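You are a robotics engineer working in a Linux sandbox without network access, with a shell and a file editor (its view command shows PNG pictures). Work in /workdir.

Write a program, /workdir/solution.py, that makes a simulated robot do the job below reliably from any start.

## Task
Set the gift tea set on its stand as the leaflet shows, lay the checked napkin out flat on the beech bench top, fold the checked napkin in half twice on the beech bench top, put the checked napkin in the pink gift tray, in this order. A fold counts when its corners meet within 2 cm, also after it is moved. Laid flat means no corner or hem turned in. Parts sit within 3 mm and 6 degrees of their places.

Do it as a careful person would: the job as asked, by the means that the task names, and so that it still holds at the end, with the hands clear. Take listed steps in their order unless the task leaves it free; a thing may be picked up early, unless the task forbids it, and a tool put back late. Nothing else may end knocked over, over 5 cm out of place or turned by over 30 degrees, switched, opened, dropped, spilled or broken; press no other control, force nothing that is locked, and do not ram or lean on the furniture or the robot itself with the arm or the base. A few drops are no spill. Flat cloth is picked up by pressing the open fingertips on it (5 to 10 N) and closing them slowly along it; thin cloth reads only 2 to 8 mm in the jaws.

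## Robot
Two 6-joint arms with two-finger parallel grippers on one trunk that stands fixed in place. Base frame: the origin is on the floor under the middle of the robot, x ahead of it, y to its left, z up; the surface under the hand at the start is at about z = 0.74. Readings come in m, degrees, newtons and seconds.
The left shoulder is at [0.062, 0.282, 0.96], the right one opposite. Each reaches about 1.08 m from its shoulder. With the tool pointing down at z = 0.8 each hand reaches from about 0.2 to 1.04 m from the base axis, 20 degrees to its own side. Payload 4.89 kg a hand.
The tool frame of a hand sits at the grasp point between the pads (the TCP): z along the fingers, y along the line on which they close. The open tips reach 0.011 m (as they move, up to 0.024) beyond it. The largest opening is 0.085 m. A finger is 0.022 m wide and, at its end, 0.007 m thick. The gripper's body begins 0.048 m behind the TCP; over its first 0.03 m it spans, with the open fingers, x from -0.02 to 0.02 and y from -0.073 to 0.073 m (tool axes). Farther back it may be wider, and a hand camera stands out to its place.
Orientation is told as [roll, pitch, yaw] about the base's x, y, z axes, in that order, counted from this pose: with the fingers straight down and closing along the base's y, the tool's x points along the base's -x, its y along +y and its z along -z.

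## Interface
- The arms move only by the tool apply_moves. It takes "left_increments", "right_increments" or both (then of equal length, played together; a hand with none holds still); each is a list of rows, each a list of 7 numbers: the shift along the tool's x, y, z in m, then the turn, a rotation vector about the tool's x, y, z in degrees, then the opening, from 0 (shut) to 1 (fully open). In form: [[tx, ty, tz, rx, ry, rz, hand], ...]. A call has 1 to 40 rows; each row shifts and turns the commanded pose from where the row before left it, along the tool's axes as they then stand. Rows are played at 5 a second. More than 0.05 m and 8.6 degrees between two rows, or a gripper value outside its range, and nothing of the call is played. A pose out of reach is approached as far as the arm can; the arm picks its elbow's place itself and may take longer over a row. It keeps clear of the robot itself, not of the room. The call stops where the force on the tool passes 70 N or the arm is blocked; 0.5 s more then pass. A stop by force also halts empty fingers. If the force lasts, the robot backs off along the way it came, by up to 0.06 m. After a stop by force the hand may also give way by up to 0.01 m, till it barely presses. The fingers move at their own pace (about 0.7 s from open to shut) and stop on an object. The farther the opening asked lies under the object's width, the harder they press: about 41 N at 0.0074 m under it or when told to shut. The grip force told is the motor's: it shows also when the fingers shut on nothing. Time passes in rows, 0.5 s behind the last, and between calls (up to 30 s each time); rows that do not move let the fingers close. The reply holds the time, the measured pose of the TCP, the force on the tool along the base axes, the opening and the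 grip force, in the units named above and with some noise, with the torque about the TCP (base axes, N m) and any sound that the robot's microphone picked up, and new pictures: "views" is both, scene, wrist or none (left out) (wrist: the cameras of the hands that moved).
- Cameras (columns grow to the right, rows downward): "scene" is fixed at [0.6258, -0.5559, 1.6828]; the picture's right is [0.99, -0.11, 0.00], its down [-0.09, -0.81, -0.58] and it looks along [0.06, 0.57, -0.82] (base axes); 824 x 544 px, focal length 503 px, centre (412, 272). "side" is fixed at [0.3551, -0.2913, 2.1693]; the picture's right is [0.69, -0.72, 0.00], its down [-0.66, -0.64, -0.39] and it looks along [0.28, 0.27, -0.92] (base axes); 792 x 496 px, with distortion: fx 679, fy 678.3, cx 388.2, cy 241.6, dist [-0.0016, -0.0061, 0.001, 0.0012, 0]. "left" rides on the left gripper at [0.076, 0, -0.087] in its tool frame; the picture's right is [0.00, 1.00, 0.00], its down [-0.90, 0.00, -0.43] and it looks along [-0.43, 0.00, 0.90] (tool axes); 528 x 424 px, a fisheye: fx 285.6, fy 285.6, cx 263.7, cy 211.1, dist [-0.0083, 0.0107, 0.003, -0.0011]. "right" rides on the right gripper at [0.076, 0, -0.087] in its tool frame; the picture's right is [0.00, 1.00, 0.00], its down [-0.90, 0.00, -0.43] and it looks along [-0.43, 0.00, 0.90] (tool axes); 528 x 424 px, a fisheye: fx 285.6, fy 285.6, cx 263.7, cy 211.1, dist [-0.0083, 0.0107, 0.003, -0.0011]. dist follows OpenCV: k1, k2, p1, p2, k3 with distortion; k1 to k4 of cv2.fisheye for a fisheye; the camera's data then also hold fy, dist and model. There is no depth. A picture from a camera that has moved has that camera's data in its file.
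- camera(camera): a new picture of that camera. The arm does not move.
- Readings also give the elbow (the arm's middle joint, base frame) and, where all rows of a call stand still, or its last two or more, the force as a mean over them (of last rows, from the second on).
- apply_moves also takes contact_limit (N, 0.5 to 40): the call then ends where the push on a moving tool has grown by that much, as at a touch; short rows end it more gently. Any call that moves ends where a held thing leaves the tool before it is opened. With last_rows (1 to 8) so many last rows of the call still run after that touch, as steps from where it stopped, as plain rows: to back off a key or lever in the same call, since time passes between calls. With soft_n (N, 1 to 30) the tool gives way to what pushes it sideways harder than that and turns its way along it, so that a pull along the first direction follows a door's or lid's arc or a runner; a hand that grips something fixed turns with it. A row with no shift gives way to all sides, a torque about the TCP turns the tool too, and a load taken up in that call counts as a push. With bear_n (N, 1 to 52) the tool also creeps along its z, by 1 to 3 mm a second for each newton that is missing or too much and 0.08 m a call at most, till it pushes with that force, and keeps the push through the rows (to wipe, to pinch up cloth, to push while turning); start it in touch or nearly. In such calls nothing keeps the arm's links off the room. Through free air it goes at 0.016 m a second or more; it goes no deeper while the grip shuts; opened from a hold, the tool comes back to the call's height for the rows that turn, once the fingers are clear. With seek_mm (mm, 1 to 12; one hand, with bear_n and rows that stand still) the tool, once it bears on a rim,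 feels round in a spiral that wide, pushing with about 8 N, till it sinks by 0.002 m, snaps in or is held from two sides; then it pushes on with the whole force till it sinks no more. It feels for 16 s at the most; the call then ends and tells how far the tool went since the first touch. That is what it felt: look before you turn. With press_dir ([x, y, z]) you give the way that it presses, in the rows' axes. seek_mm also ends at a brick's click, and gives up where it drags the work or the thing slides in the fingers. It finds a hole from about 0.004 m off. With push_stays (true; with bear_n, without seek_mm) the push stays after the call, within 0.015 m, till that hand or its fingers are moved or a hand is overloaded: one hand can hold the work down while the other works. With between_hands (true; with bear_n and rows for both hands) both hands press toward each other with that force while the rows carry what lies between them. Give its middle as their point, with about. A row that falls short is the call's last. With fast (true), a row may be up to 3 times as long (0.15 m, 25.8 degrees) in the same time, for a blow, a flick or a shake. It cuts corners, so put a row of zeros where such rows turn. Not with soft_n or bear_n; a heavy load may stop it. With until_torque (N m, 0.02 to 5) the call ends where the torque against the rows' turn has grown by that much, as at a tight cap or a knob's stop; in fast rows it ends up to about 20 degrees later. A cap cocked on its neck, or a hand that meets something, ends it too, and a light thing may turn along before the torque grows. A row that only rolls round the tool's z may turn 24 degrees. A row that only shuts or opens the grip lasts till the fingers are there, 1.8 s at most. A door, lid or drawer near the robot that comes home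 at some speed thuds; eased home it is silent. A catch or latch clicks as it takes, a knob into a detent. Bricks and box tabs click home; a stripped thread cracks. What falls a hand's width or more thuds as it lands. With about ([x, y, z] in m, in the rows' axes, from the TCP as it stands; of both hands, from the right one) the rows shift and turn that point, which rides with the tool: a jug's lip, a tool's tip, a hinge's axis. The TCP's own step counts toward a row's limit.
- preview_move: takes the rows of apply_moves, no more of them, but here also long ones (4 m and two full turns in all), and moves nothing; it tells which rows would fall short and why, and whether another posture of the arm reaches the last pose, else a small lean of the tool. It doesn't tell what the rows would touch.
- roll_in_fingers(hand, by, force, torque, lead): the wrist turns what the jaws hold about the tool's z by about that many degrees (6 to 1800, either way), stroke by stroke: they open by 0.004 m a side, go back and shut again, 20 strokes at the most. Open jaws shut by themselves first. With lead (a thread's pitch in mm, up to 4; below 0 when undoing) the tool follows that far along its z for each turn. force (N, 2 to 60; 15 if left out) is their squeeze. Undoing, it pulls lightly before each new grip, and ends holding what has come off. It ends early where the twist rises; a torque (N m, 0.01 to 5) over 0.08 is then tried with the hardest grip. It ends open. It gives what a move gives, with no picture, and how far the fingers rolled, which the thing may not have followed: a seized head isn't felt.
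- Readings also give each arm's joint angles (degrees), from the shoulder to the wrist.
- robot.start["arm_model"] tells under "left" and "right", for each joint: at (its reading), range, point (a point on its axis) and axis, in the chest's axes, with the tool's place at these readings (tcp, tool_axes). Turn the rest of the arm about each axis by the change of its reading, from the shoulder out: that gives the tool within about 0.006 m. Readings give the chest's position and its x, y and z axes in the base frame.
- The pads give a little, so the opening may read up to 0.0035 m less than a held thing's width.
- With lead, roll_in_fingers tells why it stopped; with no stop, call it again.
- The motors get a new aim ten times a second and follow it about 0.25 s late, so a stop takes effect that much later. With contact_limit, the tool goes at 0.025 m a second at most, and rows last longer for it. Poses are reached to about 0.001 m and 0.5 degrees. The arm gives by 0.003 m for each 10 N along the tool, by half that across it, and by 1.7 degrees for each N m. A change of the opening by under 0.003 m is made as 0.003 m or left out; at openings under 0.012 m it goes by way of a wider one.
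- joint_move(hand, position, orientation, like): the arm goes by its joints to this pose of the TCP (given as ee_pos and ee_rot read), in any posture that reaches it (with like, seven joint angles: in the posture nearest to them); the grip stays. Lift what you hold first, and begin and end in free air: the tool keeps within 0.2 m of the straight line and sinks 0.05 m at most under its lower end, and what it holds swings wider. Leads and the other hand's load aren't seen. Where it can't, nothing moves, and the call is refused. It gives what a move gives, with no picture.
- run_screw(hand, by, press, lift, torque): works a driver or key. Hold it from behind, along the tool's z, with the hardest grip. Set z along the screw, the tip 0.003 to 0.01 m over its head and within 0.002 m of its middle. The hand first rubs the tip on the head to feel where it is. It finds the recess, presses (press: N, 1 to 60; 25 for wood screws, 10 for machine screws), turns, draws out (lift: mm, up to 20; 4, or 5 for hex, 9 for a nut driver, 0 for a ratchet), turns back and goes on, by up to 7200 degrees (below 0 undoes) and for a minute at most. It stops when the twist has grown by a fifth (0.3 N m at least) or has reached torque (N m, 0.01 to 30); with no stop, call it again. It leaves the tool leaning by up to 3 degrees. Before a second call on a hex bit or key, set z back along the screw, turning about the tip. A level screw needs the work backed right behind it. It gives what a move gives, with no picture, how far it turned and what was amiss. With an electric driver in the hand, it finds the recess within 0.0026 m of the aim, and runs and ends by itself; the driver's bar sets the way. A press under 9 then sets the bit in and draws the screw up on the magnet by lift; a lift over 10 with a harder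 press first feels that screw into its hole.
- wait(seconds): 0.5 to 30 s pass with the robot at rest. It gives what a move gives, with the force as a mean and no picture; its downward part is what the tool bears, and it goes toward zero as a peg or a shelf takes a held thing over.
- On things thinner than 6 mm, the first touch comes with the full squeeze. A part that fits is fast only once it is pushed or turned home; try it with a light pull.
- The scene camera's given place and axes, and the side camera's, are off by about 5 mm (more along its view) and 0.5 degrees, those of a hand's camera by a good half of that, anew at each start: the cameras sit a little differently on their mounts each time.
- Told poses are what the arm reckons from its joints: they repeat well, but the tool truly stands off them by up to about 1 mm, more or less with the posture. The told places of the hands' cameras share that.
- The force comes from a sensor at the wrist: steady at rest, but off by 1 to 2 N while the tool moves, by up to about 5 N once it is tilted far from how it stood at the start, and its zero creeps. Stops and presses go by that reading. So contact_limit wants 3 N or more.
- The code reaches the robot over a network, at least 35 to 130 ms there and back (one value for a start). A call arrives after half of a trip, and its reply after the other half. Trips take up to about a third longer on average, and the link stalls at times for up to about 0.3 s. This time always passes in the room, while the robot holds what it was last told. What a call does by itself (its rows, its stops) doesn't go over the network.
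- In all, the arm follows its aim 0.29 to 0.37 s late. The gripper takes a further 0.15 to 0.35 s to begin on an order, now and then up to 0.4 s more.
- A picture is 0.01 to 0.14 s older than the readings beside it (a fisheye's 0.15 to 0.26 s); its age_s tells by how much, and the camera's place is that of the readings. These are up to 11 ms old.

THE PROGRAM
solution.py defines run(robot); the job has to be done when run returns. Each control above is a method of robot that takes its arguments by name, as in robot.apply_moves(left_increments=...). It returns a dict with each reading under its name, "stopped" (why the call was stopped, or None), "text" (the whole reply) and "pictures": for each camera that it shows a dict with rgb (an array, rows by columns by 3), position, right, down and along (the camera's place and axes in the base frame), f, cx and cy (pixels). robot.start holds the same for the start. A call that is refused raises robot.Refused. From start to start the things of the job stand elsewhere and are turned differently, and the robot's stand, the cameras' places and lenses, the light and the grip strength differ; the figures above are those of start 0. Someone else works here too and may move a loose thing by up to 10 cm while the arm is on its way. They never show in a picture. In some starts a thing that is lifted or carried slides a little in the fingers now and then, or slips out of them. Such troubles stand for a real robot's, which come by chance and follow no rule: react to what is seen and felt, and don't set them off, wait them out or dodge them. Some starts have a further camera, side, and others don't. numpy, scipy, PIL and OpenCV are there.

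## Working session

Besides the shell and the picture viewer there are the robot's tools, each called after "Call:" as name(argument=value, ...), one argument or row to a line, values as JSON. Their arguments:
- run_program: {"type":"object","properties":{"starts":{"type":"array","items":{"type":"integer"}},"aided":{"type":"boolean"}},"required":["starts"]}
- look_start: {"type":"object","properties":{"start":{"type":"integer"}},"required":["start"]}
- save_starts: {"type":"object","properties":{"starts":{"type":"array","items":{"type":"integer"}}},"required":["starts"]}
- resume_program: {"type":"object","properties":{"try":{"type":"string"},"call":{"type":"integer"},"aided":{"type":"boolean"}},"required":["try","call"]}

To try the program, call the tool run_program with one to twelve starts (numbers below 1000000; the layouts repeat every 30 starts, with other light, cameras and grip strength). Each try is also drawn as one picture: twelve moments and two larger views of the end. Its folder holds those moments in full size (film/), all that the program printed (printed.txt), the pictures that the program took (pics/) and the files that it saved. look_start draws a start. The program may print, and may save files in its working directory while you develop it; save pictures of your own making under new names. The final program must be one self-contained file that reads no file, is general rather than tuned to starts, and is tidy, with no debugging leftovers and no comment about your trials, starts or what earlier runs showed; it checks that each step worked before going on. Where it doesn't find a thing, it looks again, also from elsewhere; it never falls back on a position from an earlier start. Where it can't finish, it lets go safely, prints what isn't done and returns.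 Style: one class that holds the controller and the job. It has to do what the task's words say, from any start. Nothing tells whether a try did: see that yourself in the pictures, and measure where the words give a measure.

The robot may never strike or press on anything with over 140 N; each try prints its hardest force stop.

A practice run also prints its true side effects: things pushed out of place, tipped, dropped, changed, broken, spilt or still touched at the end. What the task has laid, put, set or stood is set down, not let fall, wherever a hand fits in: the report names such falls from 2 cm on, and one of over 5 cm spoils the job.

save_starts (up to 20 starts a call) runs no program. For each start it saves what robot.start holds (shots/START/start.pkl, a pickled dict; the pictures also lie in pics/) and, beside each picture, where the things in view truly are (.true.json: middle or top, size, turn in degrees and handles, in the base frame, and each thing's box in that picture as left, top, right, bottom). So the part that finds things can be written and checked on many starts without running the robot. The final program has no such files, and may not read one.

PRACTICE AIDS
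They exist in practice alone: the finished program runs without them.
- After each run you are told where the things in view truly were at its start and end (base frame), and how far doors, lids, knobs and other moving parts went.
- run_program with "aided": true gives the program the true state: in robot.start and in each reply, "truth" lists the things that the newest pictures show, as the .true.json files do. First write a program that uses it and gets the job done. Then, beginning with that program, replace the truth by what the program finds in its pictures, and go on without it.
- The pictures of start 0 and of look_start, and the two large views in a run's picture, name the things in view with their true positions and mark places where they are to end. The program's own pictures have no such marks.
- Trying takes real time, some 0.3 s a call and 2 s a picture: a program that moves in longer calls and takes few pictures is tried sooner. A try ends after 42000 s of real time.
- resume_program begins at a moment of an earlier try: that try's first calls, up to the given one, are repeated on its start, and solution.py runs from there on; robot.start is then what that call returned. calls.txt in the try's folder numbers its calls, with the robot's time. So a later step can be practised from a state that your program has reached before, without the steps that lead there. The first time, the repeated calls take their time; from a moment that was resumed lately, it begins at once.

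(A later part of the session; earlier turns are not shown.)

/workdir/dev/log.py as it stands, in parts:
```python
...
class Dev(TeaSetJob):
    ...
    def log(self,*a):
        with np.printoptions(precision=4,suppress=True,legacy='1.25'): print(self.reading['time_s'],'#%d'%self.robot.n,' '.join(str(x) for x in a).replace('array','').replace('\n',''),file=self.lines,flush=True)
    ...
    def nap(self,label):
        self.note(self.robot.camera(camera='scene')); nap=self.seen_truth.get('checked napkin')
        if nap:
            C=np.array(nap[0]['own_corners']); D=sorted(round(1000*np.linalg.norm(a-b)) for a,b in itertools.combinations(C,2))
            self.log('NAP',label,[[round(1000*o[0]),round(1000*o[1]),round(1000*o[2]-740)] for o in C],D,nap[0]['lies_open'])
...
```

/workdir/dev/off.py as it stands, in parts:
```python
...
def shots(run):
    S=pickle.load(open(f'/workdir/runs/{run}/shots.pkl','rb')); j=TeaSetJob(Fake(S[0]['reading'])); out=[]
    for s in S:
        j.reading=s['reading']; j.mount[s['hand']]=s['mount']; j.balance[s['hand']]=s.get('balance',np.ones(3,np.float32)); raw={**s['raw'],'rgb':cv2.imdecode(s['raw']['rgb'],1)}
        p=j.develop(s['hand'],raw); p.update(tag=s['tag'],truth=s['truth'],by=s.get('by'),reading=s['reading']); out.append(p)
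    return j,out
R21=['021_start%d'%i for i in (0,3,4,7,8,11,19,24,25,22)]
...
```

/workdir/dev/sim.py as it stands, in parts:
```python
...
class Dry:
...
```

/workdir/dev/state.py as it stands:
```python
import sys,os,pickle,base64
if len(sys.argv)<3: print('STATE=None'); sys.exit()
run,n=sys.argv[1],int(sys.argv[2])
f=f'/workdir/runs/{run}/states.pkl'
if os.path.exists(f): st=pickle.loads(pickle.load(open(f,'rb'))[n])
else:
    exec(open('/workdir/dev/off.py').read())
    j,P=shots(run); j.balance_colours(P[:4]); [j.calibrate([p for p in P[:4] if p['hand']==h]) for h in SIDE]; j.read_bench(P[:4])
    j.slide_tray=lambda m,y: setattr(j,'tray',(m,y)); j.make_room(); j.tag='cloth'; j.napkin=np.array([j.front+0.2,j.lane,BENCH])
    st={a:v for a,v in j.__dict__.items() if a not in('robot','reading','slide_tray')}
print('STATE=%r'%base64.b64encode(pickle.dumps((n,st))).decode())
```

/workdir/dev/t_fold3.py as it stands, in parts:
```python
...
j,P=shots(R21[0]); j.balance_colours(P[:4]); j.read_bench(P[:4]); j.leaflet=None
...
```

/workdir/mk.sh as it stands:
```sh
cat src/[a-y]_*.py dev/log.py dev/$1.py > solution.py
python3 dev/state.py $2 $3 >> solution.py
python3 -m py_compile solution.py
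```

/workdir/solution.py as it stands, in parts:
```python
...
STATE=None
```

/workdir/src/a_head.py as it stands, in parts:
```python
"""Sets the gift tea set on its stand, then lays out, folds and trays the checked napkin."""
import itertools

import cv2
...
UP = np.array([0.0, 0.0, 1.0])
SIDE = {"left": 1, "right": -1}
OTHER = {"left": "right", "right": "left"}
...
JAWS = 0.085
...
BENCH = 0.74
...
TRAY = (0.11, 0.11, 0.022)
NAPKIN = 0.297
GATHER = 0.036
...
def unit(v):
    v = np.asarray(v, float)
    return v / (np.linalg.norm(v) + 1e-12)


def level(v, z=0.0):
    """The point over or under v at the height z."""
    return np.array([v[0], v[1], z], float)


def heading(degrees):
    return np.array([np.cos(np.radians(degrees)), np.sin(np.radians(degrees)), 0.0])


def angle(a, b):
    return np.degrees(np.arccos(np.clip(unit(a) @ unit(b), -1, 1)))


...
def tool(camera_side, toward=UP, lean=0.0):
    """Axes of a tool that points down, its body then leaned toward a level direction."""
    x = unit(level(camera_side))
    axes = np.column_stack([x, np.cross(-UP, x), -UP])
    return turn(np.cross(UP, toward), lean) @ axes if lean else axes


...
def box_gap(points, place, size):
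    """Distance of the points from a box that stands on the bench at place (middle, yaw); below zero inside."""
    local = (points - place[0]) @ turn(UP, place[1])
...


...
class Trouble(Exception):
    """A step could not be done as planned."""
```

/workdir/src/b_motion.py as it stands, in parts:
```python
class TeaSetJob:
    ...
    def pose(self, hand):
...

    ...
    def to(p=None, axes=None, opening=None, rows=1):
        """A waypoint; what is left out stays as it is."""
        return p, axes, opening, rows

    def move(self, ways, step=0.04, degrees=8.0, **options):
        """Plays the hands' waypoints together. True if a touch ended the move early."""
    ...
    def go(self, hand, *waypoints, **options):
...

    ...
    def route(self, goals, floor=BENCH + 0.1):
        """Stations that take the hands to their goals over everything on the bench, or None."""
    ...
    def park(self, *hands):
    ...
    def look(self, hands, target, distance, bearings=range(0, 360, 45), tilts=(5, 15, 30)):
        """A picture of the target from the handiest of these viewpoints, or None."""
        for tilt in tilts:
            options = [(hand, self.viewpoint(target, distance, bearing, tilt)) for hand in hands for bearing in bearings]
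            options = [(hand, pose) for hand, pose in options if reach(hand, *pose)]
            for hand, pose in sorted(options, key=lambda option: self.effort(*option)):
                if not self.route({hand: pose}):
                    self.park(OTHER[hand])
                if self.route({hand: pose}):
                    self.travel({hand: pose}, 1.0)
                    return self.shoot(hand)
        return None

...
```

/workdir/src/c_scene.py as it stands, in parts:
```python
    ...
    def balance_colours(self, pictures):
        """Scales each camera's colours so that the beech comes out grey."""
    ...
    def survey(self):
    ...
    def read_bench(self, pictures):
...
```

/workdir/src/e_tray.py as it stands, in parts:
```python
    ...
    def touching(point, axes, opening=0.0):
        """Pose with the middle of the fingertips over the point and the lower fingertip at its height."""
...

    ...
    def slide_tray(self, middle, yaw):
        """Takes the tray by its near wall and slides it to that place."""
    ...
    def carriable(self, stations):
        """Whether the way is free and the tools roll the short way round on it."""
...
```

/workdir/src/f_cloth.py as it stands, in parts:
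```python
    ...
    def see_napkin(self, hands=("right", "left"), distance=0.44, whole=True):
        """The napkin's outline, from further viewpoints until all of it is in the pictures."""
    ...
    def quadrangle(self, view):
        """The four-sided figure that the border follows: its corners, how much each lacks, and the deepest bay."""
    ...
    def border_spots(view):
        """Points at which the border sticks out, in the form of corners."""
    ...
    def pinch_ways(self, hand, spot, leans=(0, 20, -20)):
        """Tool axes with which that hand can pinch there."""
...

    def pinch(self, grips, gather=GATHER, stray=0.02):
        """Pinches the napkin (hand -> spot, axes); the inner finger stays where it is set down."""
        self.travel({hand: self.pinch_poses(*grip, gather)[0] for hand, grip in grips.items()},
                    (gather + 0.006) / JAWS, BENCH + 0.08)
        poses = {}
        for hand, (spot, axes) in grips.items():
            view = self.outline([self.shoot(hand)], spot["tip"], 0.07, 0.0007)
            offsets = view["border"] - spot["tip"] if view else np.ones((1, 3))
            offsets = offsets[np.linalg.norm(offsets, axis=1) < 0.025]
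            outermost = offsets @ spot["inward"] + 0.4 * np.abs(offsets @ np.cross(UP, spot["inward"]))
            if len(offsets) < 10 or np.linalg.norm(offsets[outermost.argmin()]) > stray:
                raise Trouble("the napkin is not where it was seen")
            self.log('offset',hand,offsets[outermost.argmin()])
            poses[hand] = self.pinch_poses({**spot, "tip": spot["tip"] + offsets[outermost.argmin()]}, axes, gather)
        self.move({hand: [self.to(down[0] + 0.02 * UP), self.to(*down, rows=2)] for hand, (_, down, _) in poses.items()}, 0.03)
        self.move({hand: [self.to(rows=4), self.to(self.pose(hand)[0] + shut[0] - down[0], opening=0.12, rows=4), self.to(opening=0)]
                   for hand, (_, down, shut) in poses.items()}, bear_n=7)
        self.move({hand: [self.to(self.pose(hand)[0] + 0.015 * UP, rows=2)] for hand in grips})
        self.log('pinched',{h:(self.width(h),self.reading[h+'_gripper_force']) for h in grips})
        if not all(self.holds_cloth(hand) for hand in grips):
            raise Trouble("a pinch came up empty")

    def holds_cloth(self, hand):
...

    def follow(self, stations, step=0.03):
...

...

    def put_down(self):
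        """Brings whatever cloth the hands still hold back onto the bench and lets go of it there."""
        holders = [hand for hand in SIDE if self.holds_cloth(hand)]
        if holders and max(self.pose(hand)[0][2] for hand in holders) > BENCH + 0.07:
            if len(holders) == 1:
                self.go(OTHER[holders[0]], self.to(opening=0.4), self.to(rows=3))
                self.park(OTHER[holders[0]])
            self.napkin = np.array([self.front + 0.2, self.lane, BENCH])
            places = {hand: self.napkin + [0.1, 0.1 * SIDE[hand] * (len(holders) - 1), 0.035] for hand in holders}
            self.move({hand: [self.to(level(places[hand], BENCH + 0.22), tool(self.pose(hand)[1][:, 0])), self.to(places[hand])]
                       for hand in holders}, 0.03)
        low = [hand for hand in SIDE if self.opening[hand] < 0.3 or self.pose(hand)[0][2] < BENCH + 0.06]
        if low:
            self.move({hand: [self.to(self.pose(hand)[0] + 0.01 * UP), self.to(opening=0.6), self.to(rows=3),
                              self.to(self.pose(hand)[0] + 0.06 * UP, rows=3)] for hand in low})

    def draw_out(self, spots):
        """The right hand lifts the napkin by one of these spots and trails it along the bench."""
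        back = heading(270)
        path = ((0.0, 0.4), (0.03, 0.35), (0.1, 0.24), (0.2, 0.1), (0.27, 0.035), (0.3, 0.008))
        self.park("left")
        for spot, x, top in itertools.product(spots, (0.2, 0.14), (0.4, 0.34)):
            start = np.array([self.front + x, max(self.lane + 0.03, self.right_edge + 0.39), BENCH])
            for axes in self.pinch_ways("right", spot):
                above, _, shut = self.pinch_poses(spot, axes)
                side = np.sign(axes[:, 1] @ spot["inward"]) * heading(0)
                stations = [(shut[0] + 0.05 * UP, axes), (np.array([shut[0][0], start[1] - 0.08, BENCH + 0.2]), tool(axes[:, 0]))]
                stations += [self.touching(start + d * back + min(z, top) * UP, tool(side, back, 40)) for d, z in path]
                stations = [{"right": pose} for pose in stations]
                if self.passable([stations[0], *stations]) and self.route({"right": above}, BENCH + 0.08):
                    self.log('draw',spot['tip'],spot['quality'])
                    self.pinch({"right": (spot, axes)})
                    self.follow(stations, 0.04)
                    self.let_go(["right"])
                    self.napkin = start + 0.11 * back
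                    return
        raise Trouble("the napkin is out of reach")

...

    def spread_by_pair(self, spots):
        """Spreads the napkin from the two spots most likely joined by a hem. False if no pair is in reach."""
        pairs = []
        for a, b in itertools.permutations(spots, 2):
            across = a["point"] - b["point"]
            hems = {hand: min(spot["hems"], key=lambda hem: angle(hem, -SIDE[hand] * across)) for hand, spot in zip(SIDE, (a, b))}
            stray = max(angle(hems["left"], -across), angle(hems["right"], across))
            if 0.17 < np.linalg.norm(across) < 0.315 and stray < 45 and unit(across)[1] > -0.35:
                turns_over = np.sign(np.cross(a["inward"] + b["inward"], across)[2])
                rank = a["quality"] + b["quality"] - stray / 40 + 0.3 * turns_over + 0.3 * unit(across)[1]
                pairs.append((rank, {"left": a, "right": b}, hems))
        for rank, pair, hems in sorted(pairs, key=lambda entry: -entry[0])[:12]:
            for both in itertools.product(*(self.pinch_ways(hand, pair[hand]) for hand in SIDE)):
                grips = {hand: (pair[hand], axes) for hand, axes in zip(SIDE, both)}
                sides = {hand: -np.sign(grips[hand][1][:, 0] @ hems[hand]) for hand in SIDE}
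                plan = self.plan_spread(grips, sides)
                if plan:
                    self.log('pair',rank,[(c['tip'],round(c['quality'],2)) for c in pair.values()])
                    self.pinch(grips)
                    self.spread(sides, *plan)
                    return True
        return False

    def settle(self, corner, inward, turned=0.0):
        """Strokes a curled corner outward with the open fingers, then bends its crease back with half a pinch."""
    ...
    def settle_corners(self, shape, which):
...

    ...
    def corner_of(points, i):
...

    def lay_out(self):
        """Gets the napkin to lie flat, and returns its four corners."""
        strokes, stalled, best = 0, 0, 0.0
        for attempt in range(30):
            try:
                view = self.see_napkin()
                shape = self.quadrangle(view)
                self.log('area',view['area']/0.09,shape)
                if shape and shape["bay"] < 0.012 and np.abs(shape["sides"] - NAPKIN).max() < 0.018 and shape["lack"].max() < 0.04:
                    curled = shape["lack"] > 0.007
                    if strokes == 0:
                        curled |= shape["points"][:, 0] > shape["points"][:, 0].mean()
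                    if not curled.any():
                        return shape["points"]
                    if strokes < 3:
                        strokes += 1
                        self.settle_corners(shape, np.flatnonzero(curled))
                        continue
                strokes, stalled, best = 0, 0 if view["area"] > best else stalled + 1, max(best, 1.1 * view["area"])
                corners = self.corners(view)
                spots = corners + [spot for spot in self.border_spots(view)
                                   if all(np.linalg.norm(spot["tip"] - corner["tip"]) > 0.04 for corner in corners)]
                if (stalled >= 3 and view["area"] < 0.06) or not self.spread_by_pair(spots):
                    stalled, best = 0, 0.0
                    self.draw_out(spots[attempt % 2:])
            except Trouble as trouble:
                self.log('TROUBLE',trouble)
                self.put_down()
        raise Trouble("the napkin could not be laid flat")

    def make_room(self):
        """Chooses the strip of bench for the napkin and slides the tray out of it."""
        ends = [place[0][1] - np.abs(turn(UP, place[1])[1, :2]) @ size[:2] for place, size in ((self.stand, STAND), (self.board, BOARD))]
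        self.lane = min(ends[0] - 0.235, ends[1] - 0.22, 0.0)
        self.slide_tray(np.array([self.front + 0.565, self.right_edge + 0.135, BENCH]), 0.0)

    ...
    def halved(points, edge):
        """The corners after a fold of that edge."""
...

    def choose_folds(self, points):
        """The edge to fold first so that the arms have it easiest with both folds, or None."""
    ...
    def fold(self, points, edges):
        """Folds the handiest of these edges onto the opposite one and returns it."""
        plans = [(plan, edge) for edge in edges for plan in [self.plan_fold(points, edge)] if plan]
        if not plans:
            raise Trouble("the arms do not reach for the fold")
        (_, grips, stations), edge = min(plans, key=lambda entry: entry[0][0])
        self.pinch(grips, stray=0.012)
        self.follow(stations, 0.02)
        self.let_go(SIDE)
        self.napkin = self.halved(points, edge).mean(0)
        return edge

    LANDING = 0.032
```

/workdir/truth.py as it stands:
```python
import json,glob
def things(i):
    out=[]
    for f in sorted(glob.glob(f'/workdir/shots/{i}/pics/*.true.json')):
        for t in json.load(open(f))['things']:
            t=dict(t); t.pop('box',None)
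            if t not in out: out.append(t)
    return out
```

View /workdir/v/seq19.png

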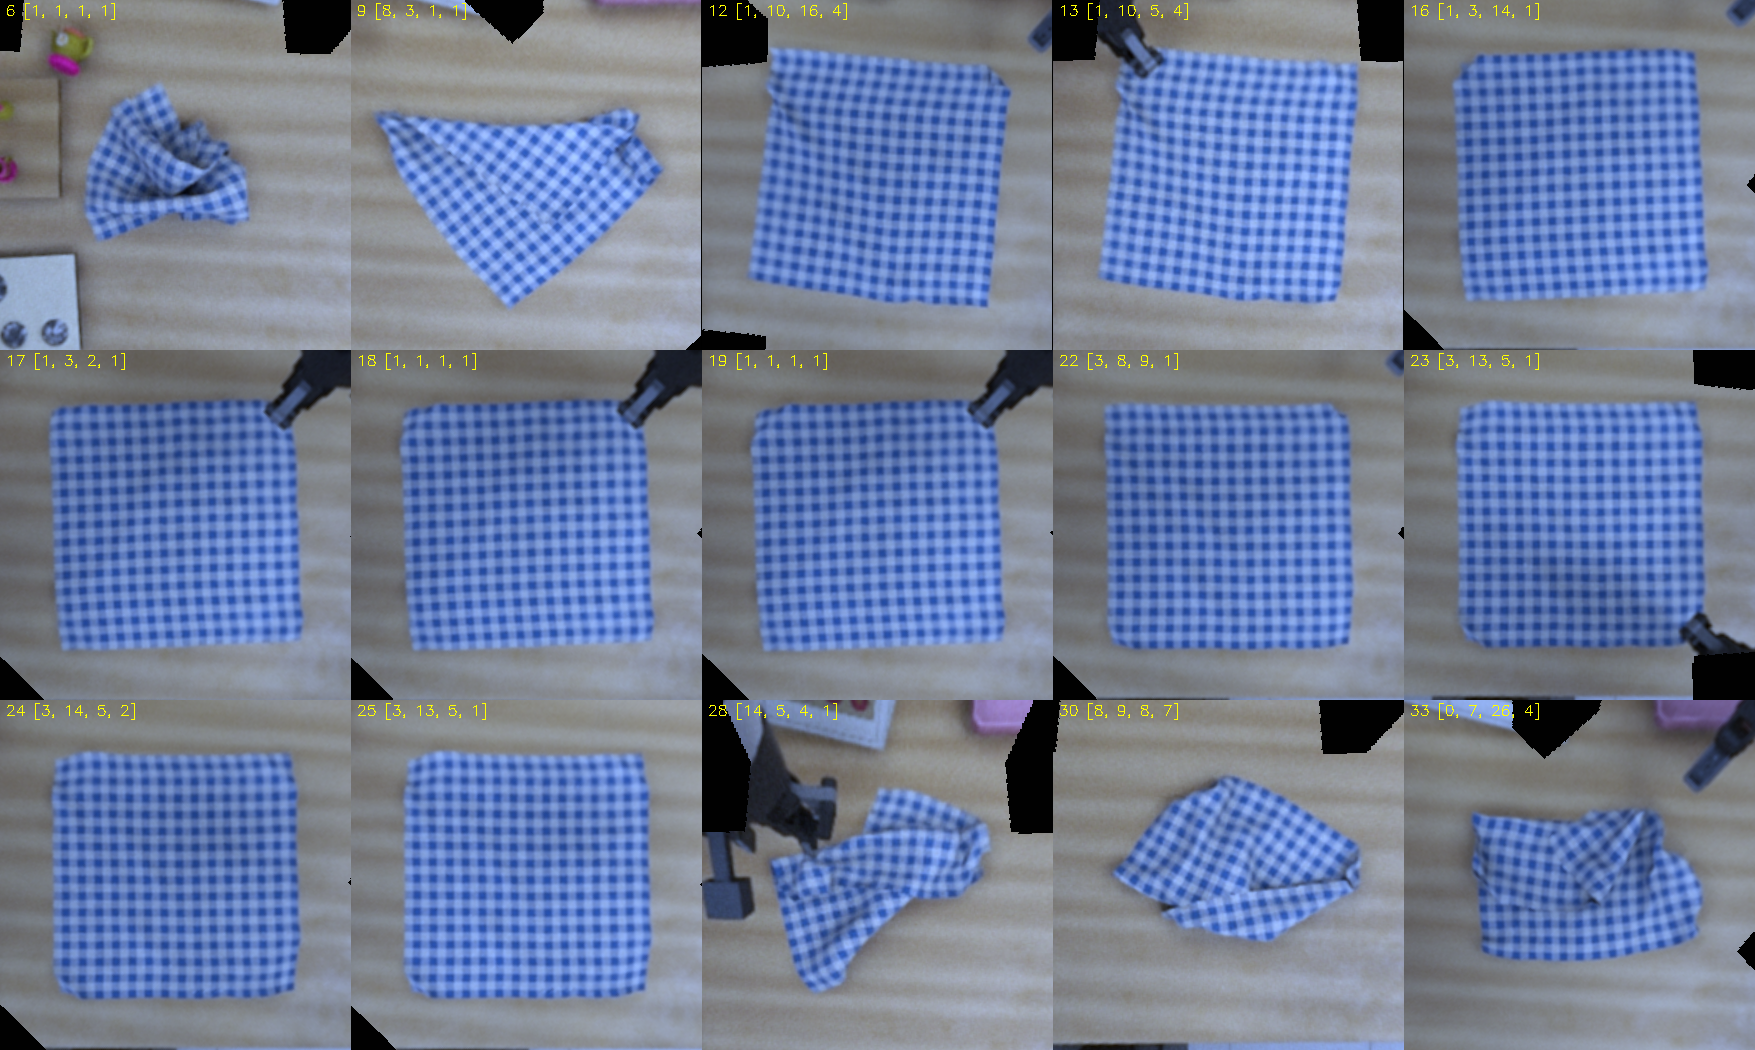

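View /workdir/runs/026_start3/film.png

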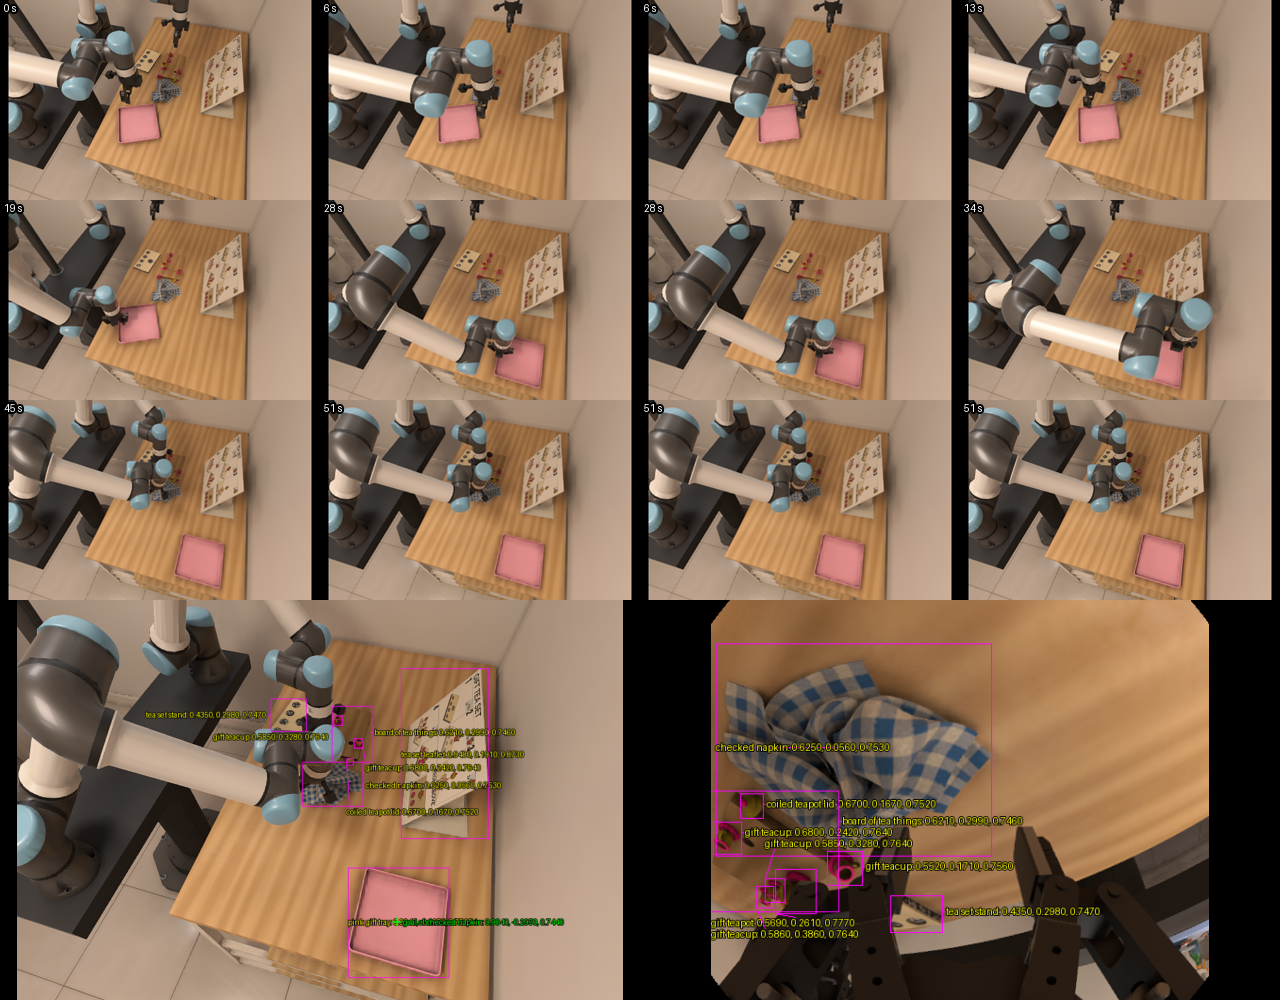

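```bash
cd /workdir && grep -E "gap|TROUBLE" runs/026_start19/log.txt | cut -c1-200 | head -14; grep -E " gap" runs/026_start25/log.txt | cut -c1-200 | head -8;  grep -E " gap" runs/026_start0/log.txt | cut -c1-200 | head -6; grep -n "shot 1[2367] " runs/026_start19/log.txt | cut -c1-200; grep -n "shot 2[01] " runs/026_start25/log.txt | cut -c1-200
```

```text
101.0 #58 gap 0.2698068550588921 [-1.25 -1.1  -0.9  -0.75 -0.7  -1.05 -1.   -0.8  -1.15 -0.85 -0.85 -0.7 -0.75 -1.1  -0.9  -0.7 ] (45, 35, 45, 45) {'left': -1.0, 'right': 1.0}
150.2 #82 gap 0.262 [-1.2  -0.85 -1.1  -1.1  -0.25  1.2 ] (45, 35, 45, 45) {'left': -1.0, 'right': -1.0}
234.8 #118 gap 0.254 [-1.15 -0.85 -1.15 -0.55  0.35] (45, 35, 45, 45) {'left': 1.0, 'right': -1.0}
362.6 #175 gap 0.27 [-1.05 -0.95 -0.9  -1.05 -0.85 -0.5   2.5 ] (45, 35, 45, 45) {'left': 1.0, 'right': -1.0}
519.2 #235 TROUBLE the left hand fell short of its place
595.6 #266 gap 0.19629903942063362 [-1.05  0.2   0.85  0.35  2.3 ] (45, 35, 45, 45) {'left': 1.0, 'right': 1.0}
638.0 #284 gap 0.21054351705993676 [-0.85  0.85  3.25] (45, 35, 45, 45) {'left': 1.0, 'right': -1.0}
779.3 #338 TROUBLE the left hand fell short of its place
846.1 #377 gap 0.2698934234652758 [-1.45 -0.75 -1.15 -1.35 -0.85 -0.8  -1.1  -1.05 -0.95 -1.1  -0.9  -1.15 -0.85 -0.8 ] (45, 35, 45, 45) {'left': 1.0, 'right': 1.0}
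882.5 #393 gap 0.155903933227855 [-1.   1.6] (45, 35, 45, 45) {'left': 1.0, 'right': -1.0}
1028.7 #446 gap 0.23800000000000002 [-1.05 -1.2   0.25] (45, 35, 45, 45) {'left': 1.0, 'right': 1.0}
1072.4 #468 gap 0.254 [-0.9  -0.6  -0.25  0.5   2.7 ] (45, 35, 45, 45) {'left': 1.0, 'right': -1.0}
1251.3 #538 gap 0.24600000000000002 [-1.05 -0.8  -0.4   2.65] (45, 35, 45, 45) {'left': 1.0, 'right': 1.0}
139.2 #61 gap 0.27 [-0.05  0.3   0.15  0.2   0.25  0.35  0.6 ] (90, 30, 45, 45) {'left': 1.0, 'right': -1.0}
179.7 #79 gap 0.2092952291554401 [-0.15  0.85  3.75] (90, 30, 45, 45) {'left': 1.0, 'right': -1.0}
217.7 #99 gap 0.24600000000000002 [-0.05  0.35  0.05  1.4 ] (90, 30, 45, 45) {'left': 1.0, 'right': -1.0}
426.9 #179 gap 0.254 [-0.2   0.3   0.4   1.05  4.15] (90, 30, 45, 45) {'left': 1.0, 'right': -1.0}
468.5 #199 gap 0.24600000000000002 [0.05 0.4  0.5  2.6 ] (90, 30, 45, 45) {'left': 1.0, 'right': -1.0}
630.0 #266 gap 0.262 [0.05 0.2  0.5  0.85 1.4  4.65] (90, 30, 45, 45) {'left': 1.0, 'right': -1.0}
687.5 #293 gap 0.27 [-0.05  0.4   0.65  0.25  1.    1.15  1.85] (90, 30, 45, 45) {'left': -1.0, 'right': 1.0}
784.0 #333 gap 0.254 [0.   0.4  0.9  1.5  2.75] (90, 30, 45, 45) {'left': 1.0, 'right': -1.0}
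92.7 #54 gap 0.266974299729433 [-0.55 -0.75 -0.55 -0.45 -0.3  -0.55 -0.35  0.   -0.1  -0.6  -0.7   0.15  0.05 -0.45] (90, 30, 45, 45) {'left': 1.0, 'right': 1.0}
143.2 #82 gap 0.254 [ 0.25 -0.35 -0.05  0.55  3.25] (90, 30, 45, 45) {'left': 1.0, 'right': -1.0}
190.5 #104 gap 0.2221555823166555 [-0.75 -0.65 -0.5   0.05  3.45] (90, 30, 45, 45) {'left': 1.0, 'right': -1.0}
226.5 #120 gap 0.2186198853050384 [-0.85  1.95] (90, 30, 45, 45) {'left': 1.0, 'right': -1.0}
262.0 #136 gap 0.22064058229261055 [-0.6   1.65] (90, 30, 45, 45) {'left': 1.0, 'right': -1.0}
298.2 #152 gap 0.2222589223461804 [-1.2  3.1] (90, 30, 45, 45) {'left': 1.0, 'right': -1.0}
25:163.7 #87 shot 12 left look/see_napkin/lay_out ([[356, -301, 1], [622, -302, 10], [663, -42, 16], [391, -13, 4]], 0.95)
27:199.6 #101 shot 13 right look/see_napkin/lay_out ([[361, -298, 1], [643, -323, 10], [666, -44, 5], [391, -13, 4]], 0.95)
36:248.3 #123 shot 16 left look/see_napkin/lay_out ([[637, -321, 3], [353, -336, 1], [338, -47, 1], [620, -44, 14]], 0.98)
38:272.2 #133 shot 17 left look/see_napkin/lay_out ([[638, -319, 3], [355, -334, 1], [342, -47, 1], [629, -36, 2]], 0.98)
49:231.3 #104 shot 20 left look/see_napkin/lay_out ([[449, 134, 4], [446, -146, 11], [732, -157, 1], [719, 108, 14]], 0.99)
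51:288.4 #124 shot 21 right look/see_napkin/lay_out ([[454, 128, 4], [444, -148, 4], [727, -158, 1], [737, 121, 4]], 0.98)
```

```bash
cd /workdir && cat > dev/t_home.py <<'E'
import sys; sys.path.insert(0,'/workdir')
from truth import things
import numpy as np
for i in range(30):
    try: T={t['name']:t for t in things(i)}
    except Exception as e: print(i,e); continue
    if not T: continue
    g=lambda n: T.get(n)
    tr,b,s=g('pink gift tray'),g('board of tea things'),g('tea set stand')
    if i==0: print(tr,b,s,list(T))
    if not(tr and b and s): print(i,'missing'); continue
    c=lambda t: np.array(t.get('centre') or t.get('middle'))
    o=c(b)-[0.28,0.725,0]
    print(i,'front,right',o[:2].round(2),'tray',(c(tr)-o)[:2].round(2),tr.get('yaw_deg',tr.get('yaw')),'stand',(c(s)-o)[:2].round(2),s.get('yaw_deg',s.get('yaw')))
E
python3 dev/t_home.py
```

```text
{'name': 'pink gift tray', 'centre': [0.625, -0.258, 0.751], 'size': [0.22, 0.22, 0.022], 'yaw': -87.0, 'tilt': 0, 'foot_top_z': [0.74, 0.762]} {'name': 'board of tea things', 'centre': [0.72, 0.345, 0.746], 'size': [0.23, 0.14, 0.013], 'yaw': -90.0, 'tilt': 0, 'foot_top_z': [0.74, 0.753]} {'name': 'tea set stand', 'centre': [0.565, 0.295, 0.747], 'size': [0.2, 0.116, 0.014], 'yaw': -86.0, 'tilt': 0, 'foot_top_z': [0.74, 0.754]} ['tea set stand', 'gift teapot', 'coiled teapot lid', 'gift teacup', 'checked napkin', 'beech bench top', 'tray', 'pink gift tray', 'board of tea things']
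0 front,right [ 0.44 -0.38] tray [0.19 0.12] -87.0 stand [0.12 0.68] -86.0
1 missing
2 front,right [ 0.3  -0.48] tray [0.15 0.14] -85.0 stand [0.08 0.82] 99.0
3 front,right [ 0.34 -0.43] tray [0.2  0.24] -66.0 stand [0.1  0.73] -100.0
4 front,right [ 0.39 -0.38] tray [0.17 0.26] -101.0 stand [0.09 0.63] 118.0
5 front,right [ 0.43 -0.43] tray [0.21 0.24] -101.0 stand [0.12 0.75] 87.0
6 front,right [ 0.34 -0.43] tray [0.14 0.19] -76.0 stand [0.11 0.66] -83.0
7 front,right [ 0.44 -0.33] tray [0.22 0.16] -84.0 stand [0.09 0.77] -99.0
8 front,right [ 0.39 -0.38] tray [0.15 0.17] -109.0 stand [0.12 0.66] -96.0
9 front,right [ 0.34 -0.53] tray [0.18 0.22] -82.0 stand [0.09 0.68] 115.0
10 front,right [ 0.34 -0.49] tray [0.15 0.23] -90.0 stand [0.11 0.75] -87.0
11 front,right [ 0.44 -0.38] tray [0.18 0.19] -121.0 stand [0.11 0.7 ] 89.0
12 missing
13 front,right [ 0.44 -0.44] tray [0.14 0.24] -95.0 stand [0.12 0.74] -94.0
14 front,right [ 0.34 -0.38] tray [0.2  0.16] -89.0 stand [0.11 0.74] -94.0
15 front,right [ 0.34 -0.48] tray [0.21 0.18] -98.0 stand [0.11 0.73] -90.0
16 front,right [ 0.29 -0.38] tray [0.17 0.24] -114.0 stand [0.11 0.7 ] -88.0
17 front,right [ 0.44 -0.33] tray [0.15 0.16] -84.0 stand [0.09 0.74] 62.0
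18 front,right [ 0.39 -0.48] tray [0.17 0.16] -87.0 stand [0.1  0.81] -82.0
19 front,right [ 0.29 -0.53] tray [0.19 0.15] -82.0 stand [0.08 0.69] -87.0
20 front,right [ 0.35 -0.48] tray [0.21 0.17] -87.0 stand [0.11 0.81] -87.0
21 front,right [ 0.44 -0.43] tray [0.17 0.16] -109.0 stand [0.13 0.8 ] -89.0
22 front,right [ 0.28 -0.53] tray [0.16 0.16] -109.0 stand [0.09 0.77] -76.0
23 front,right [ 0.39 -0.53] tray [0.23 0.22] -92.0 stand [0.11 0.78] -93.0
24 front,right [ 0.44 -0.38] tray [0.18 0.26] -100.0 stand [0.1 0.7] 58.0
25 front,right [ 0.39 -0.33] tray [0.2  0.22] -98.0 stand [0.11 0.66] -74.0
26 front,right [ 0.39 -0.48] tray [0.17 0.17] -69.0 stand [0.1  0.74] 97.0
27 front,right [ 0.29 -0.48] tray [0.14 0.19] -84.0 stand [0.12 0.66] -90.0
28 front,right [ 0.34 -0.53] tray [0.18 0.16] -102.0 stand [0.09 0.74] 63.0
29 front,right [ 0.34 -0.43] tray [0.16 0.22] -88.0 stand [0.1 0.7] 81.0
```

```bash
cd /workdir && python3 - <<'E'
import re
p='src/f_cloth.py'; s=open(p).read()
old=s[s.index("    def lay_out(self):"):s.index("    def make_room(self):")]
new='''    def lay_out(self, attempts=16):
        """Gets the napkin to lie flat, and returns its four corners."""
        strokes, stalled, best = 0, 0, 0.0
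        for attempt in range(attempts):
            try:
                view = self.see_napkin()
                shape = self.quadrangle(view)
                self.log('area',round(view['area']/0.09,3),shape and (shape['lack'],round(shape['bay'],4),shape['sides']))
                if shape and shape["bay"] < 0.01 and np.abs(shape["sides"] - NAPKIN).max() < 0.012 and shape["lack"].max() < 0.04:
                    curled = shape["lack"] > 0.0145 + 0.0005 * attempt * (strokes > 1)
                    if strokes == 0:
                        curled |= shape["points"][:, 0] > shape["points"][:, 0].mean()
                    if not curled.any():
                        return shape["points"]
                    if strokes < 3:
                        strokes += 1
                        self.settle_corners(shape, np.flatnonzero(curled))
                        continue
                strokes, stalled, best = 0, 0 if view["area"] > best else stalled + 1, max(best, 1.1 * view["area"])
                corners = self.corners(view)
                spots = corners + [spot for spot in self.border_spots(view)
                                   if all(np.linalg.norm(spot["tip"] - corner["tip"]) > 0.04 for corner in corners)]
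                if (stalled >= 3 and view["area"] < 0.06) or not self.spread_by_pair(spots, view["area"] > 0.06):
                    stalled, best = 0, 0.0
                    self.draw_out(spots[attempt % 2:])
            except Trouble as trouble:
                self.log('TROUBLE',trouble,self.reading['text'][:300])
                self.put_down()
        raise Trouble("the napkin could not be laid flat")

'''
s=s.replace(old,new)
s=s.replace('''    def spread_by_pair(self, spots):''','''    def spread_by_pair(self, spots, nearly_open):''')
s=s.replace('''                pairs.append((rank, {"left": a, "right": b}, hems))''','''                rank -= (40 if nearly_open else 4) * max(0.0, 0.285 - np.linalg.norm(across))
                pairs.append((rank, {"left": a, "right": b}, hems))''')
s=s.replace('''    def pinch(self, grips, gather=GATHER, stray=0.02):
        """Pinches the napkin (hand -> spot, axes); the inner finger stays where it is set down."""''','''    def pinch(self, grips, gather=GATHER, exact=False):
        """Pinches the napkin (hand -> spot, axes); the inner finger stays where it is set down.

        Unless the spots are exact, they are corrected by a look from close by."""''')
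s=s.replace("np.linalg.norm(offsets[outermost.argmin()]) > stray:","np.linalg.norm(offsets[outermost.argmin()]) > 0.022:")
s=s.replace('''{**spot, "tip": spot["tip"] + offsets[outermost.argmin()]}''','''{**spot, "tip": spot["tip"] + offsets[outermost.argmin()] * (not exact)}''')
s=s.replace("self.pinch(grips, stray=0.012)","self.pinch(grips, exact=True)")
old=s[s.index("    def put_down(self):"):s.index("    def draw_out(self, spots):")]
new='''    def put_down(self):
        """Brings whatever cloth the hands still hold back onto the bench and lets go of it there."""
        holders = [hand for hand in SIDE if self.holds_cloth(hand)]
        with contextlib.suppress(Trouble):
            if holders and max(self.pose(hand)[0][2] for hand in holders) > BENCH + 0.07:
                if len(holders) == 1:
                    self.go(OTHER[holders[0]], self.to(opening=0.4), self.to(rows=3))
                    self.park(OTHER[holders[0]])
                self.napkin = np.array([self.front + 0.2, self.lane, BENCH])
                places = {hand: self.napkin + [0.1, 0.1 * SIDE[hand] * (len(holders) - 1), 0.035] for hand in holders}
                self.move({hand: [self.to(level(places[hand], BENCH + 0.22), tool(self.pose(hand)[1][:, 0])),
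                                  self.to(places[hand])] for hand in holders}, 0.03)
        for hand in SIDE:
            with contextlib.suppress(Trouble):
                if self.opening[hand] < 0.3 or self.pose(hand)[0][2] < BENCH + 0.06:
                    self.go(hand, self.to(self.pose(hand)[0] + 0.01 * UP), self.to(opening=max(0.4, self.opening[hand])),
                            self.to(rows=3), self.to(self.pose(hand)[0] + 0.06 * UP, rows=3))

'''
s=s.replace(old,new)
s=s.replace('''    LANDING = 0.032
''','''    LANDING = 0.032

    def fetch_tray(self, points):
        """Slides the tray as near to its own place as the napkin with these corners lets it."""
        border = np.linspace(points, np.roll(points, 1, 0), 12).reshape(-1, 3)
        home, yaw = self.tray_home
        shifts = sorted(itertools.product(np.arange(0, 0.44, 0.02), np.arange(0, -0.2, -0.02)), key=np.linalg.norm)
        for shift in shifts:
            place = (home + level(shift), yaw * (not any(shift)))
            way = zip(np.linspace(self.tray[0], place[0], 15), np.linspace(self.tray[1], place[1], 15))
            if (not any(shift) or place[0][1] > self.right_edge + 0.115) and all(box_gap(border, p, TRAY).min() > 0.03 for p in way):
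                return self.slide_tray(*place)
        return None

    def load_tray(self, points, spine):
        """Lifts the folded napkin by the middle of that edge and lays it into the tray, open edge first."""
        middle = (points[spine] + points[(spine + 1) % 4]) / 2
        inward = unit(np.cross(UP, points[(spine + 1) % 4] - points[spine]))
        depth = 2 * (points.mean(0) - middle) @ inward
        spot, length, plans = {"tip": middle, "inward": inward}, depth - GATHER, []
        for axes, quarter in itertools.product(self.pinch_ways("right", spot, (0,)), range(4)):
            ahead = heading(self.tray[1] + 90 * quarter)
            end = tool(np.sign(axes[:, 0] @ np.cross(UP, inward)) * np.cross(UP, ahead))
            start, goal = middle + GATHER * inward, self.tray[0] + (GATHER - depth / 2) * ahead
            stations = [self.touching(level(start + d * length * inward, BENCH + z * length), axes)
                        for d, z in ((0, 0.15), (0.15, 0.55), (0.45, 0.9), (0.7, 1.7))]
            stations += [self.touching(level(goal + d * length * ahead, BENCH + 0.008 + z * length), end)
                         for d, z in ((0.95, 1.7), (0.95, 1.05), (0.6, 0.7), (0.3, 0.3), (0.1, 0.05), (0, 0))]
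            stations = [{"right": pose} for pose in stations]
            if self.carriable(stations):
                plans.append((angle(inward, ahead), axes, ahead, stations))
        if not plans:
            raise Trouble("the arm does not reach from the napkin to the tray")
        _, axes, ahead, stations = min(plans, key=lambda plan: plan[0])
        self.park("left")
        self.pinch({"right": (spot, axes)})
        self.follow(stations, 0.02)
        p = self.pose("right")[0] - 0.02 * ahead
        self.go("right", self.to(p, opening=0.04 / JAWS, rows=4), self.to(rows=3), self.to(p + 0.06 * UP, rows=4))
        self.napkin = self.tray[0]
''')
open(p,'w').write(s)
p='src/a_head.py'; s=open(p).read()
s=s.replace("import itertools\n","import contextlib\nimport itertools\n"); open(p,'w').write(s)
p='src/b_motion.py'; s=open(p).read()
s=s.replace('''                if not self.route({hand: pose}):
                    self.park(OTHER[hand])''','''                if np.linalg.norm(level(self.pose(OTHER[hand])[0] - target)) < 0.27 or not self.route({hand: pose}):
                    self.park(OTHER[hand])''')
open(p,'w').write(s)
E
cat > dev/m4.py <<'E'
def main(j):
    if not STATE: j.survey(); j.park('left'); j.make_room()
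    j.tag='cloth'
    P=j.lay_out(10); j.log('flat',P); j.nap('flat')
    e=j.choose_folds(P); edges=[e]
    for n in range(2):
        e=j.fold(P,edges); j.nap('released %d'%e)
        j.see_napkin()
        for i in (e+2,e+3):
            j.settle(P[i%4],j.corner_of(P,i%4)['inward'],0.012)
        j.nap('settled')
        v=j.see_napkin(); sh=j.quadrangle(v); j.log('shape',sh); H=j.halved(P,e)
        P=np.array([sh['points'][np.linalg.norm(sh['points']-h,axis=1).argmin()] for h in H]); edges=[(e+1)%4,(e+3)%4]
    j.fetch_tray(P); j.log('tray',j.tray,j.tray_home)
    j.load_tray(P,e); j.nap('loaded'); j.see_napkin()
    j.slide_tray(*j.tray_home); j.park('left','right'); j.nap('end')
E
sh mk.sh m4 && cat dev/sim.py && cat dev/t_fold3.py
```

```text
# kinematic dry run: a robot that only moves, and shows the saved pictures of a run
exec(open('dev/off.py').read())
class Dry:
    class Refused(Exception): pass
    def __init__(s,reading): s.start=dict(reading); s.r=dict(reading); s.r['stopped']=None
    def apply_moves(s,**k):
        for h in SIDE:
            if h+'_increments' in k:
                p=np.array(s.r[h+'_ee_pos']); A=Rotation.from_euler('xyz',s.r[h+'_ee_rot'],degrees=True).as_matrix()@np.diag([-1.,1,-1])
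                for row in k[h+'_increments']:
                    assert np.linalg.norm(row[:3])<=0.05 and np.linalg.norm(row[3:6])<=8.6
                    p=p+A@row[:3]; A=A@Rotation.from_rotvec(row[3:6],degrees=True).as_matrix()
                    if not arm(h,p,A): print('UNREACH',h,p)
                s.r[h+'_ee_pos']=p; s.r[h+'_ee_rot']=Rotation.from_matrix(A@np.diag([-1.,1,-1])).as_euler('xyz',degrees=True); s.r[h+'_opening']=max(0.002,row[6]*0.085)
        return dict(s.r)
exec(open('dev/off.py').read())
from multiprocessing import Pool
j,P=shots(R21[0]); j.balance_colours(P[:4]); j.read_bench(P[:4]); j.leaflet=None
far=(np.array([3,3,BENCH]),0.); j.stand=j.board=j.tray=far
def f(a):
    x,l,name=a
    def rect(x0,x1,y0,y1): return np.array([[x+u,l+v,BENCH] for u,v in ((x0,y1),(x0,y0),(x1,y0),(x1,y1))])
    r,e={'N':(rect(0,.297,-.148,.148),0),'R':(rect(0,.297,-.148,.148),1),'L':(rect(0,.297,-.148,.148),3),'F':(rect(0,.297,-.148,.148),2),'N>R':(rect(.15,.297,-.148,.148),1),'N>L':(rect(.15,.297,-.148,.148),3),'R>N':(rect(0,.297,0,.148),0),'L>N':(rect(0,.297,-.148,0),0)}[name]
    p=j.plan_fold(r,e); return '%4s'%(round(p[0]) if p else '-')
X=(0.32,0.36,0.40,0.44,0.48,0.52); L=np.arange(0.02,-0.23,-0.03)
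with Pool(8) as pool:
  for names in (('N','N>L','N>R'),('R','R>N','L')):
    print('x    ',' | '.join('%-36s'%n for n in names)); print('     ',' | '.join([''.join('%4d'%round(100*l) for l in L)]*3))
    for x in X: print('%.2f '%x,' | '.join(''.join(pool.map(f,[(x,l,n) for l in L])) for n in names))
```

```bash
cd /workdir && cat > dev/t_load.py <<'E'
exec(open('dev/sim.py').read())
j,P=shots(R21[0]); j.balance_colours(P[:4]); j.read_bench(P[:4]); j.leaflet=None
far=(np.array([3,3,BENCH]),0.); j.stand=j.board=far; j.log=lambda *a:None
j.robot=Dry(P[0]['reading']); j.reading=j.robot.start; j.park('left','right')
j.slide_tray=lambda m,y: setattr(j,'tray',(m,y)); j.pinch=lambda g: None; j.follow=lambda s,st: None; j.go=lambda *a,**k:None
for front,right in ((0.29,-0.53),(0.29,-0.33),(0.44,-0.53),(0.44,-0.33)):
  for home in ((0.15,0.14,5),(0.2,0.26,-25)):
    row=[]
    for q,(x0,y0,spines) in dict(farleft=(0.18,0,(0,1)),farright=(0.18,-0.148,(0,3))).items():
      for spine in spines:
        j.front,j.right_edge=front,right; lane=min(0,right+0.37)
        j.tray_home=(np.array([front+home[0],right+home[1],BENCH]),home[2]); j.tray=(np.array([front+0.565,right+0.135,BENCH]),0.)
        R=np.array([[front+x0+u,lane+y0+v,BENCH] for u,v in ((0,.148),(0,0),(.148,0),(.148,.148))])
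        j.fetch_tray(R)
        try: j.load_tray(R,spine); ok='ok'
        except Trouble as t: ok='NO'
        row.append('%s%d %s %s'%(q,spine,(j.tray[0]-j.tray_home[0])[:2].round(2),ok))
    print(front,right,home,row)
E
python3 dev/t_load.py
```

```text
0.29 -0.53 (0.15, 0.14, 5) ['farleft0 [0. 0.] ok', 'farleft1 [0. 0.] ok', 'farright0 [0.32 0.  ] ok', 'farright3 [0.32 0.  ] ok']
0.29 -0.53 (0.2, 0.26, -25) ['farleft0 [ 0.   -0.04] ok', 'farleft1 [ 0.   -0.04] ok', 'farright0 [0.28 0.  ] ok', 'farright3 [0.28 0.  ] ok']
0.29 -0.33 (0.15, 0.14, 5) ['farleft0 [0. 0.] ok', 'farleft1 [0. 0.] ok', 'farright0 [0.32 0.  ] ok', 'farright3 [0.32 0.  ] ok']
0.29 -0.33 (0.2, 0.26, -25) ['farleft0 [ 0.   -0.08] ok', 'farleft1 [ 0.   -0.08] ok', 'farright0 [0.28 0.  ] ok', 'farright3 [0.28 0.  ] ok']
0.44 -0.53 (0.15, 0.14, 5) ['farleft0 [0. 0.] ok', 'farleft1 [0. 0.] ok', 'farright0 [0.32 0.  ] ok', 'farright3 [0.32 0.  ] ok']
0.44 -0.53 (0.2, 0.26, -25) ['farleft0 [ 0.   -0.04] ok', 'farleft1 [ 0.   -0.04] ok', 'farright0 [0.28 0.  ] ok', 'farright3 [0.28 0.  ] ok']
0.44 -0.33 (0.15, 0.14, 5) ['farleft0 [0. 0.] ok', 'farleft1 [0. 0.] ok', 'farright0 [0.32 0.  ] ok', 'farright3 [0.32 0.  ] ok']
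0.44 -0.33 (0.2, 0.26, -25) ['farleft0 [ 0.   -0.08] ok', 'farleft1 [ 0.   -0.08] ok', 'farright0 [0.28 0.  ] NO', 'farright3 [0.28 0.  ] NO']
```

```bash
cd /workdir && python3 - <<'E'
p='src/f_cloth.py'; s=open(p).read()
old=s[s.index("        home, yaw = self.tray_home\n"):s.index("    def load_tray")]
new='''        aside = np.array([self.tray_home[0][0], self.right_edge + 0.125, BENCH])
        middles = np.vstack([np.linspace(self.tray_home[0], aside, 6)[1:], np.linspace(aside, self.tray[0], 20)])
        for place in [self.tray_home] + [(middle, 0.0) for middle in middles]:
            way = zip(np.linspace(self.tray[0], place[0], 15), np.linspace(self.tray[1], place[1], 15))
            if all(box_gap(border, station, TRAY).min() > 0.03 for station in way):
                self.slide_tray(*place)
                break

'''
s=s.replace(old,new); open(p,'w').write(s)
E
python3 dev/t_load.py && sh mk.sh m4
```

```text
0.29 -0.53 (0.15, 0.14, 5) ['farleft0 [0. 0.] ok', 'farleft1 [0. 0.] ok', 'farright0 [ 0.33 -0.01] ok', 'farright3 [ 0.33 -0.01] ok']
0.29 -0.53 (0.2, 0.26, -25) ['farleft0 [ 0.   -0.05] ok', 'farleft1 [ 0.   -0.05] ok', 'farright0 [ 0.27 -0.13] ok', 'farright3 [ 0.27 -0.13] ok']
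0.29 -0.33 (0.15, 0.14, 5) ['farleft0 [0. 0.] ok', 'farleft1 [0. 0.] ok', 'farright0 [ 0.33 -0.01] ok', 'farright3 [ 0.33 -0.01] ok']
0.29 -0.33 (0.2, 0.26, -25) ['farleft0 [ 0.   -0.08] ok', 'farleft1 [ 0.   -0.08] ok', 'farright0 [ 0.27 -0.13] ok', 'farright3 [ 0.27 -0.13] ok']
0.44 -0.53 (0.15, 0.14, 5) ['farleft0 [0. 0.] ok', 'farleft1 [0. 0.] ok', 'farright0 [ 0.33 -0.01] ok', 'farright3 [ 0.33 -0.01] ok']
0.44 -0.53 (0.2, 0.26, -25) ['farleft0 [ 0.   -0.05] ok', 'farleft1 [ 0.   -0.05] ok', 'farright0 [ 0.27 -0.13] ok', 'farright3 [ 0.27 -0.13] ok']
0.44 -0.33 (0.15, 0.14, 5) ['farleft0 [0. 0.] ok', 'farleft1 [0. 0.] ok', 'farright0 [ 0.33 -0.01] ok', 'farright3 [ 0.33 -0.01] ok']
0.44 -0.33 (0.2, 0.26, -25) ['farleft0 [ 0.   -0.08] ok', 'farleft1 [ 0.   -0.08] ok', 'farright0 [ 0.27 -0.13] ok', 'farright3 [ 0.27 -0.13] ok']
```

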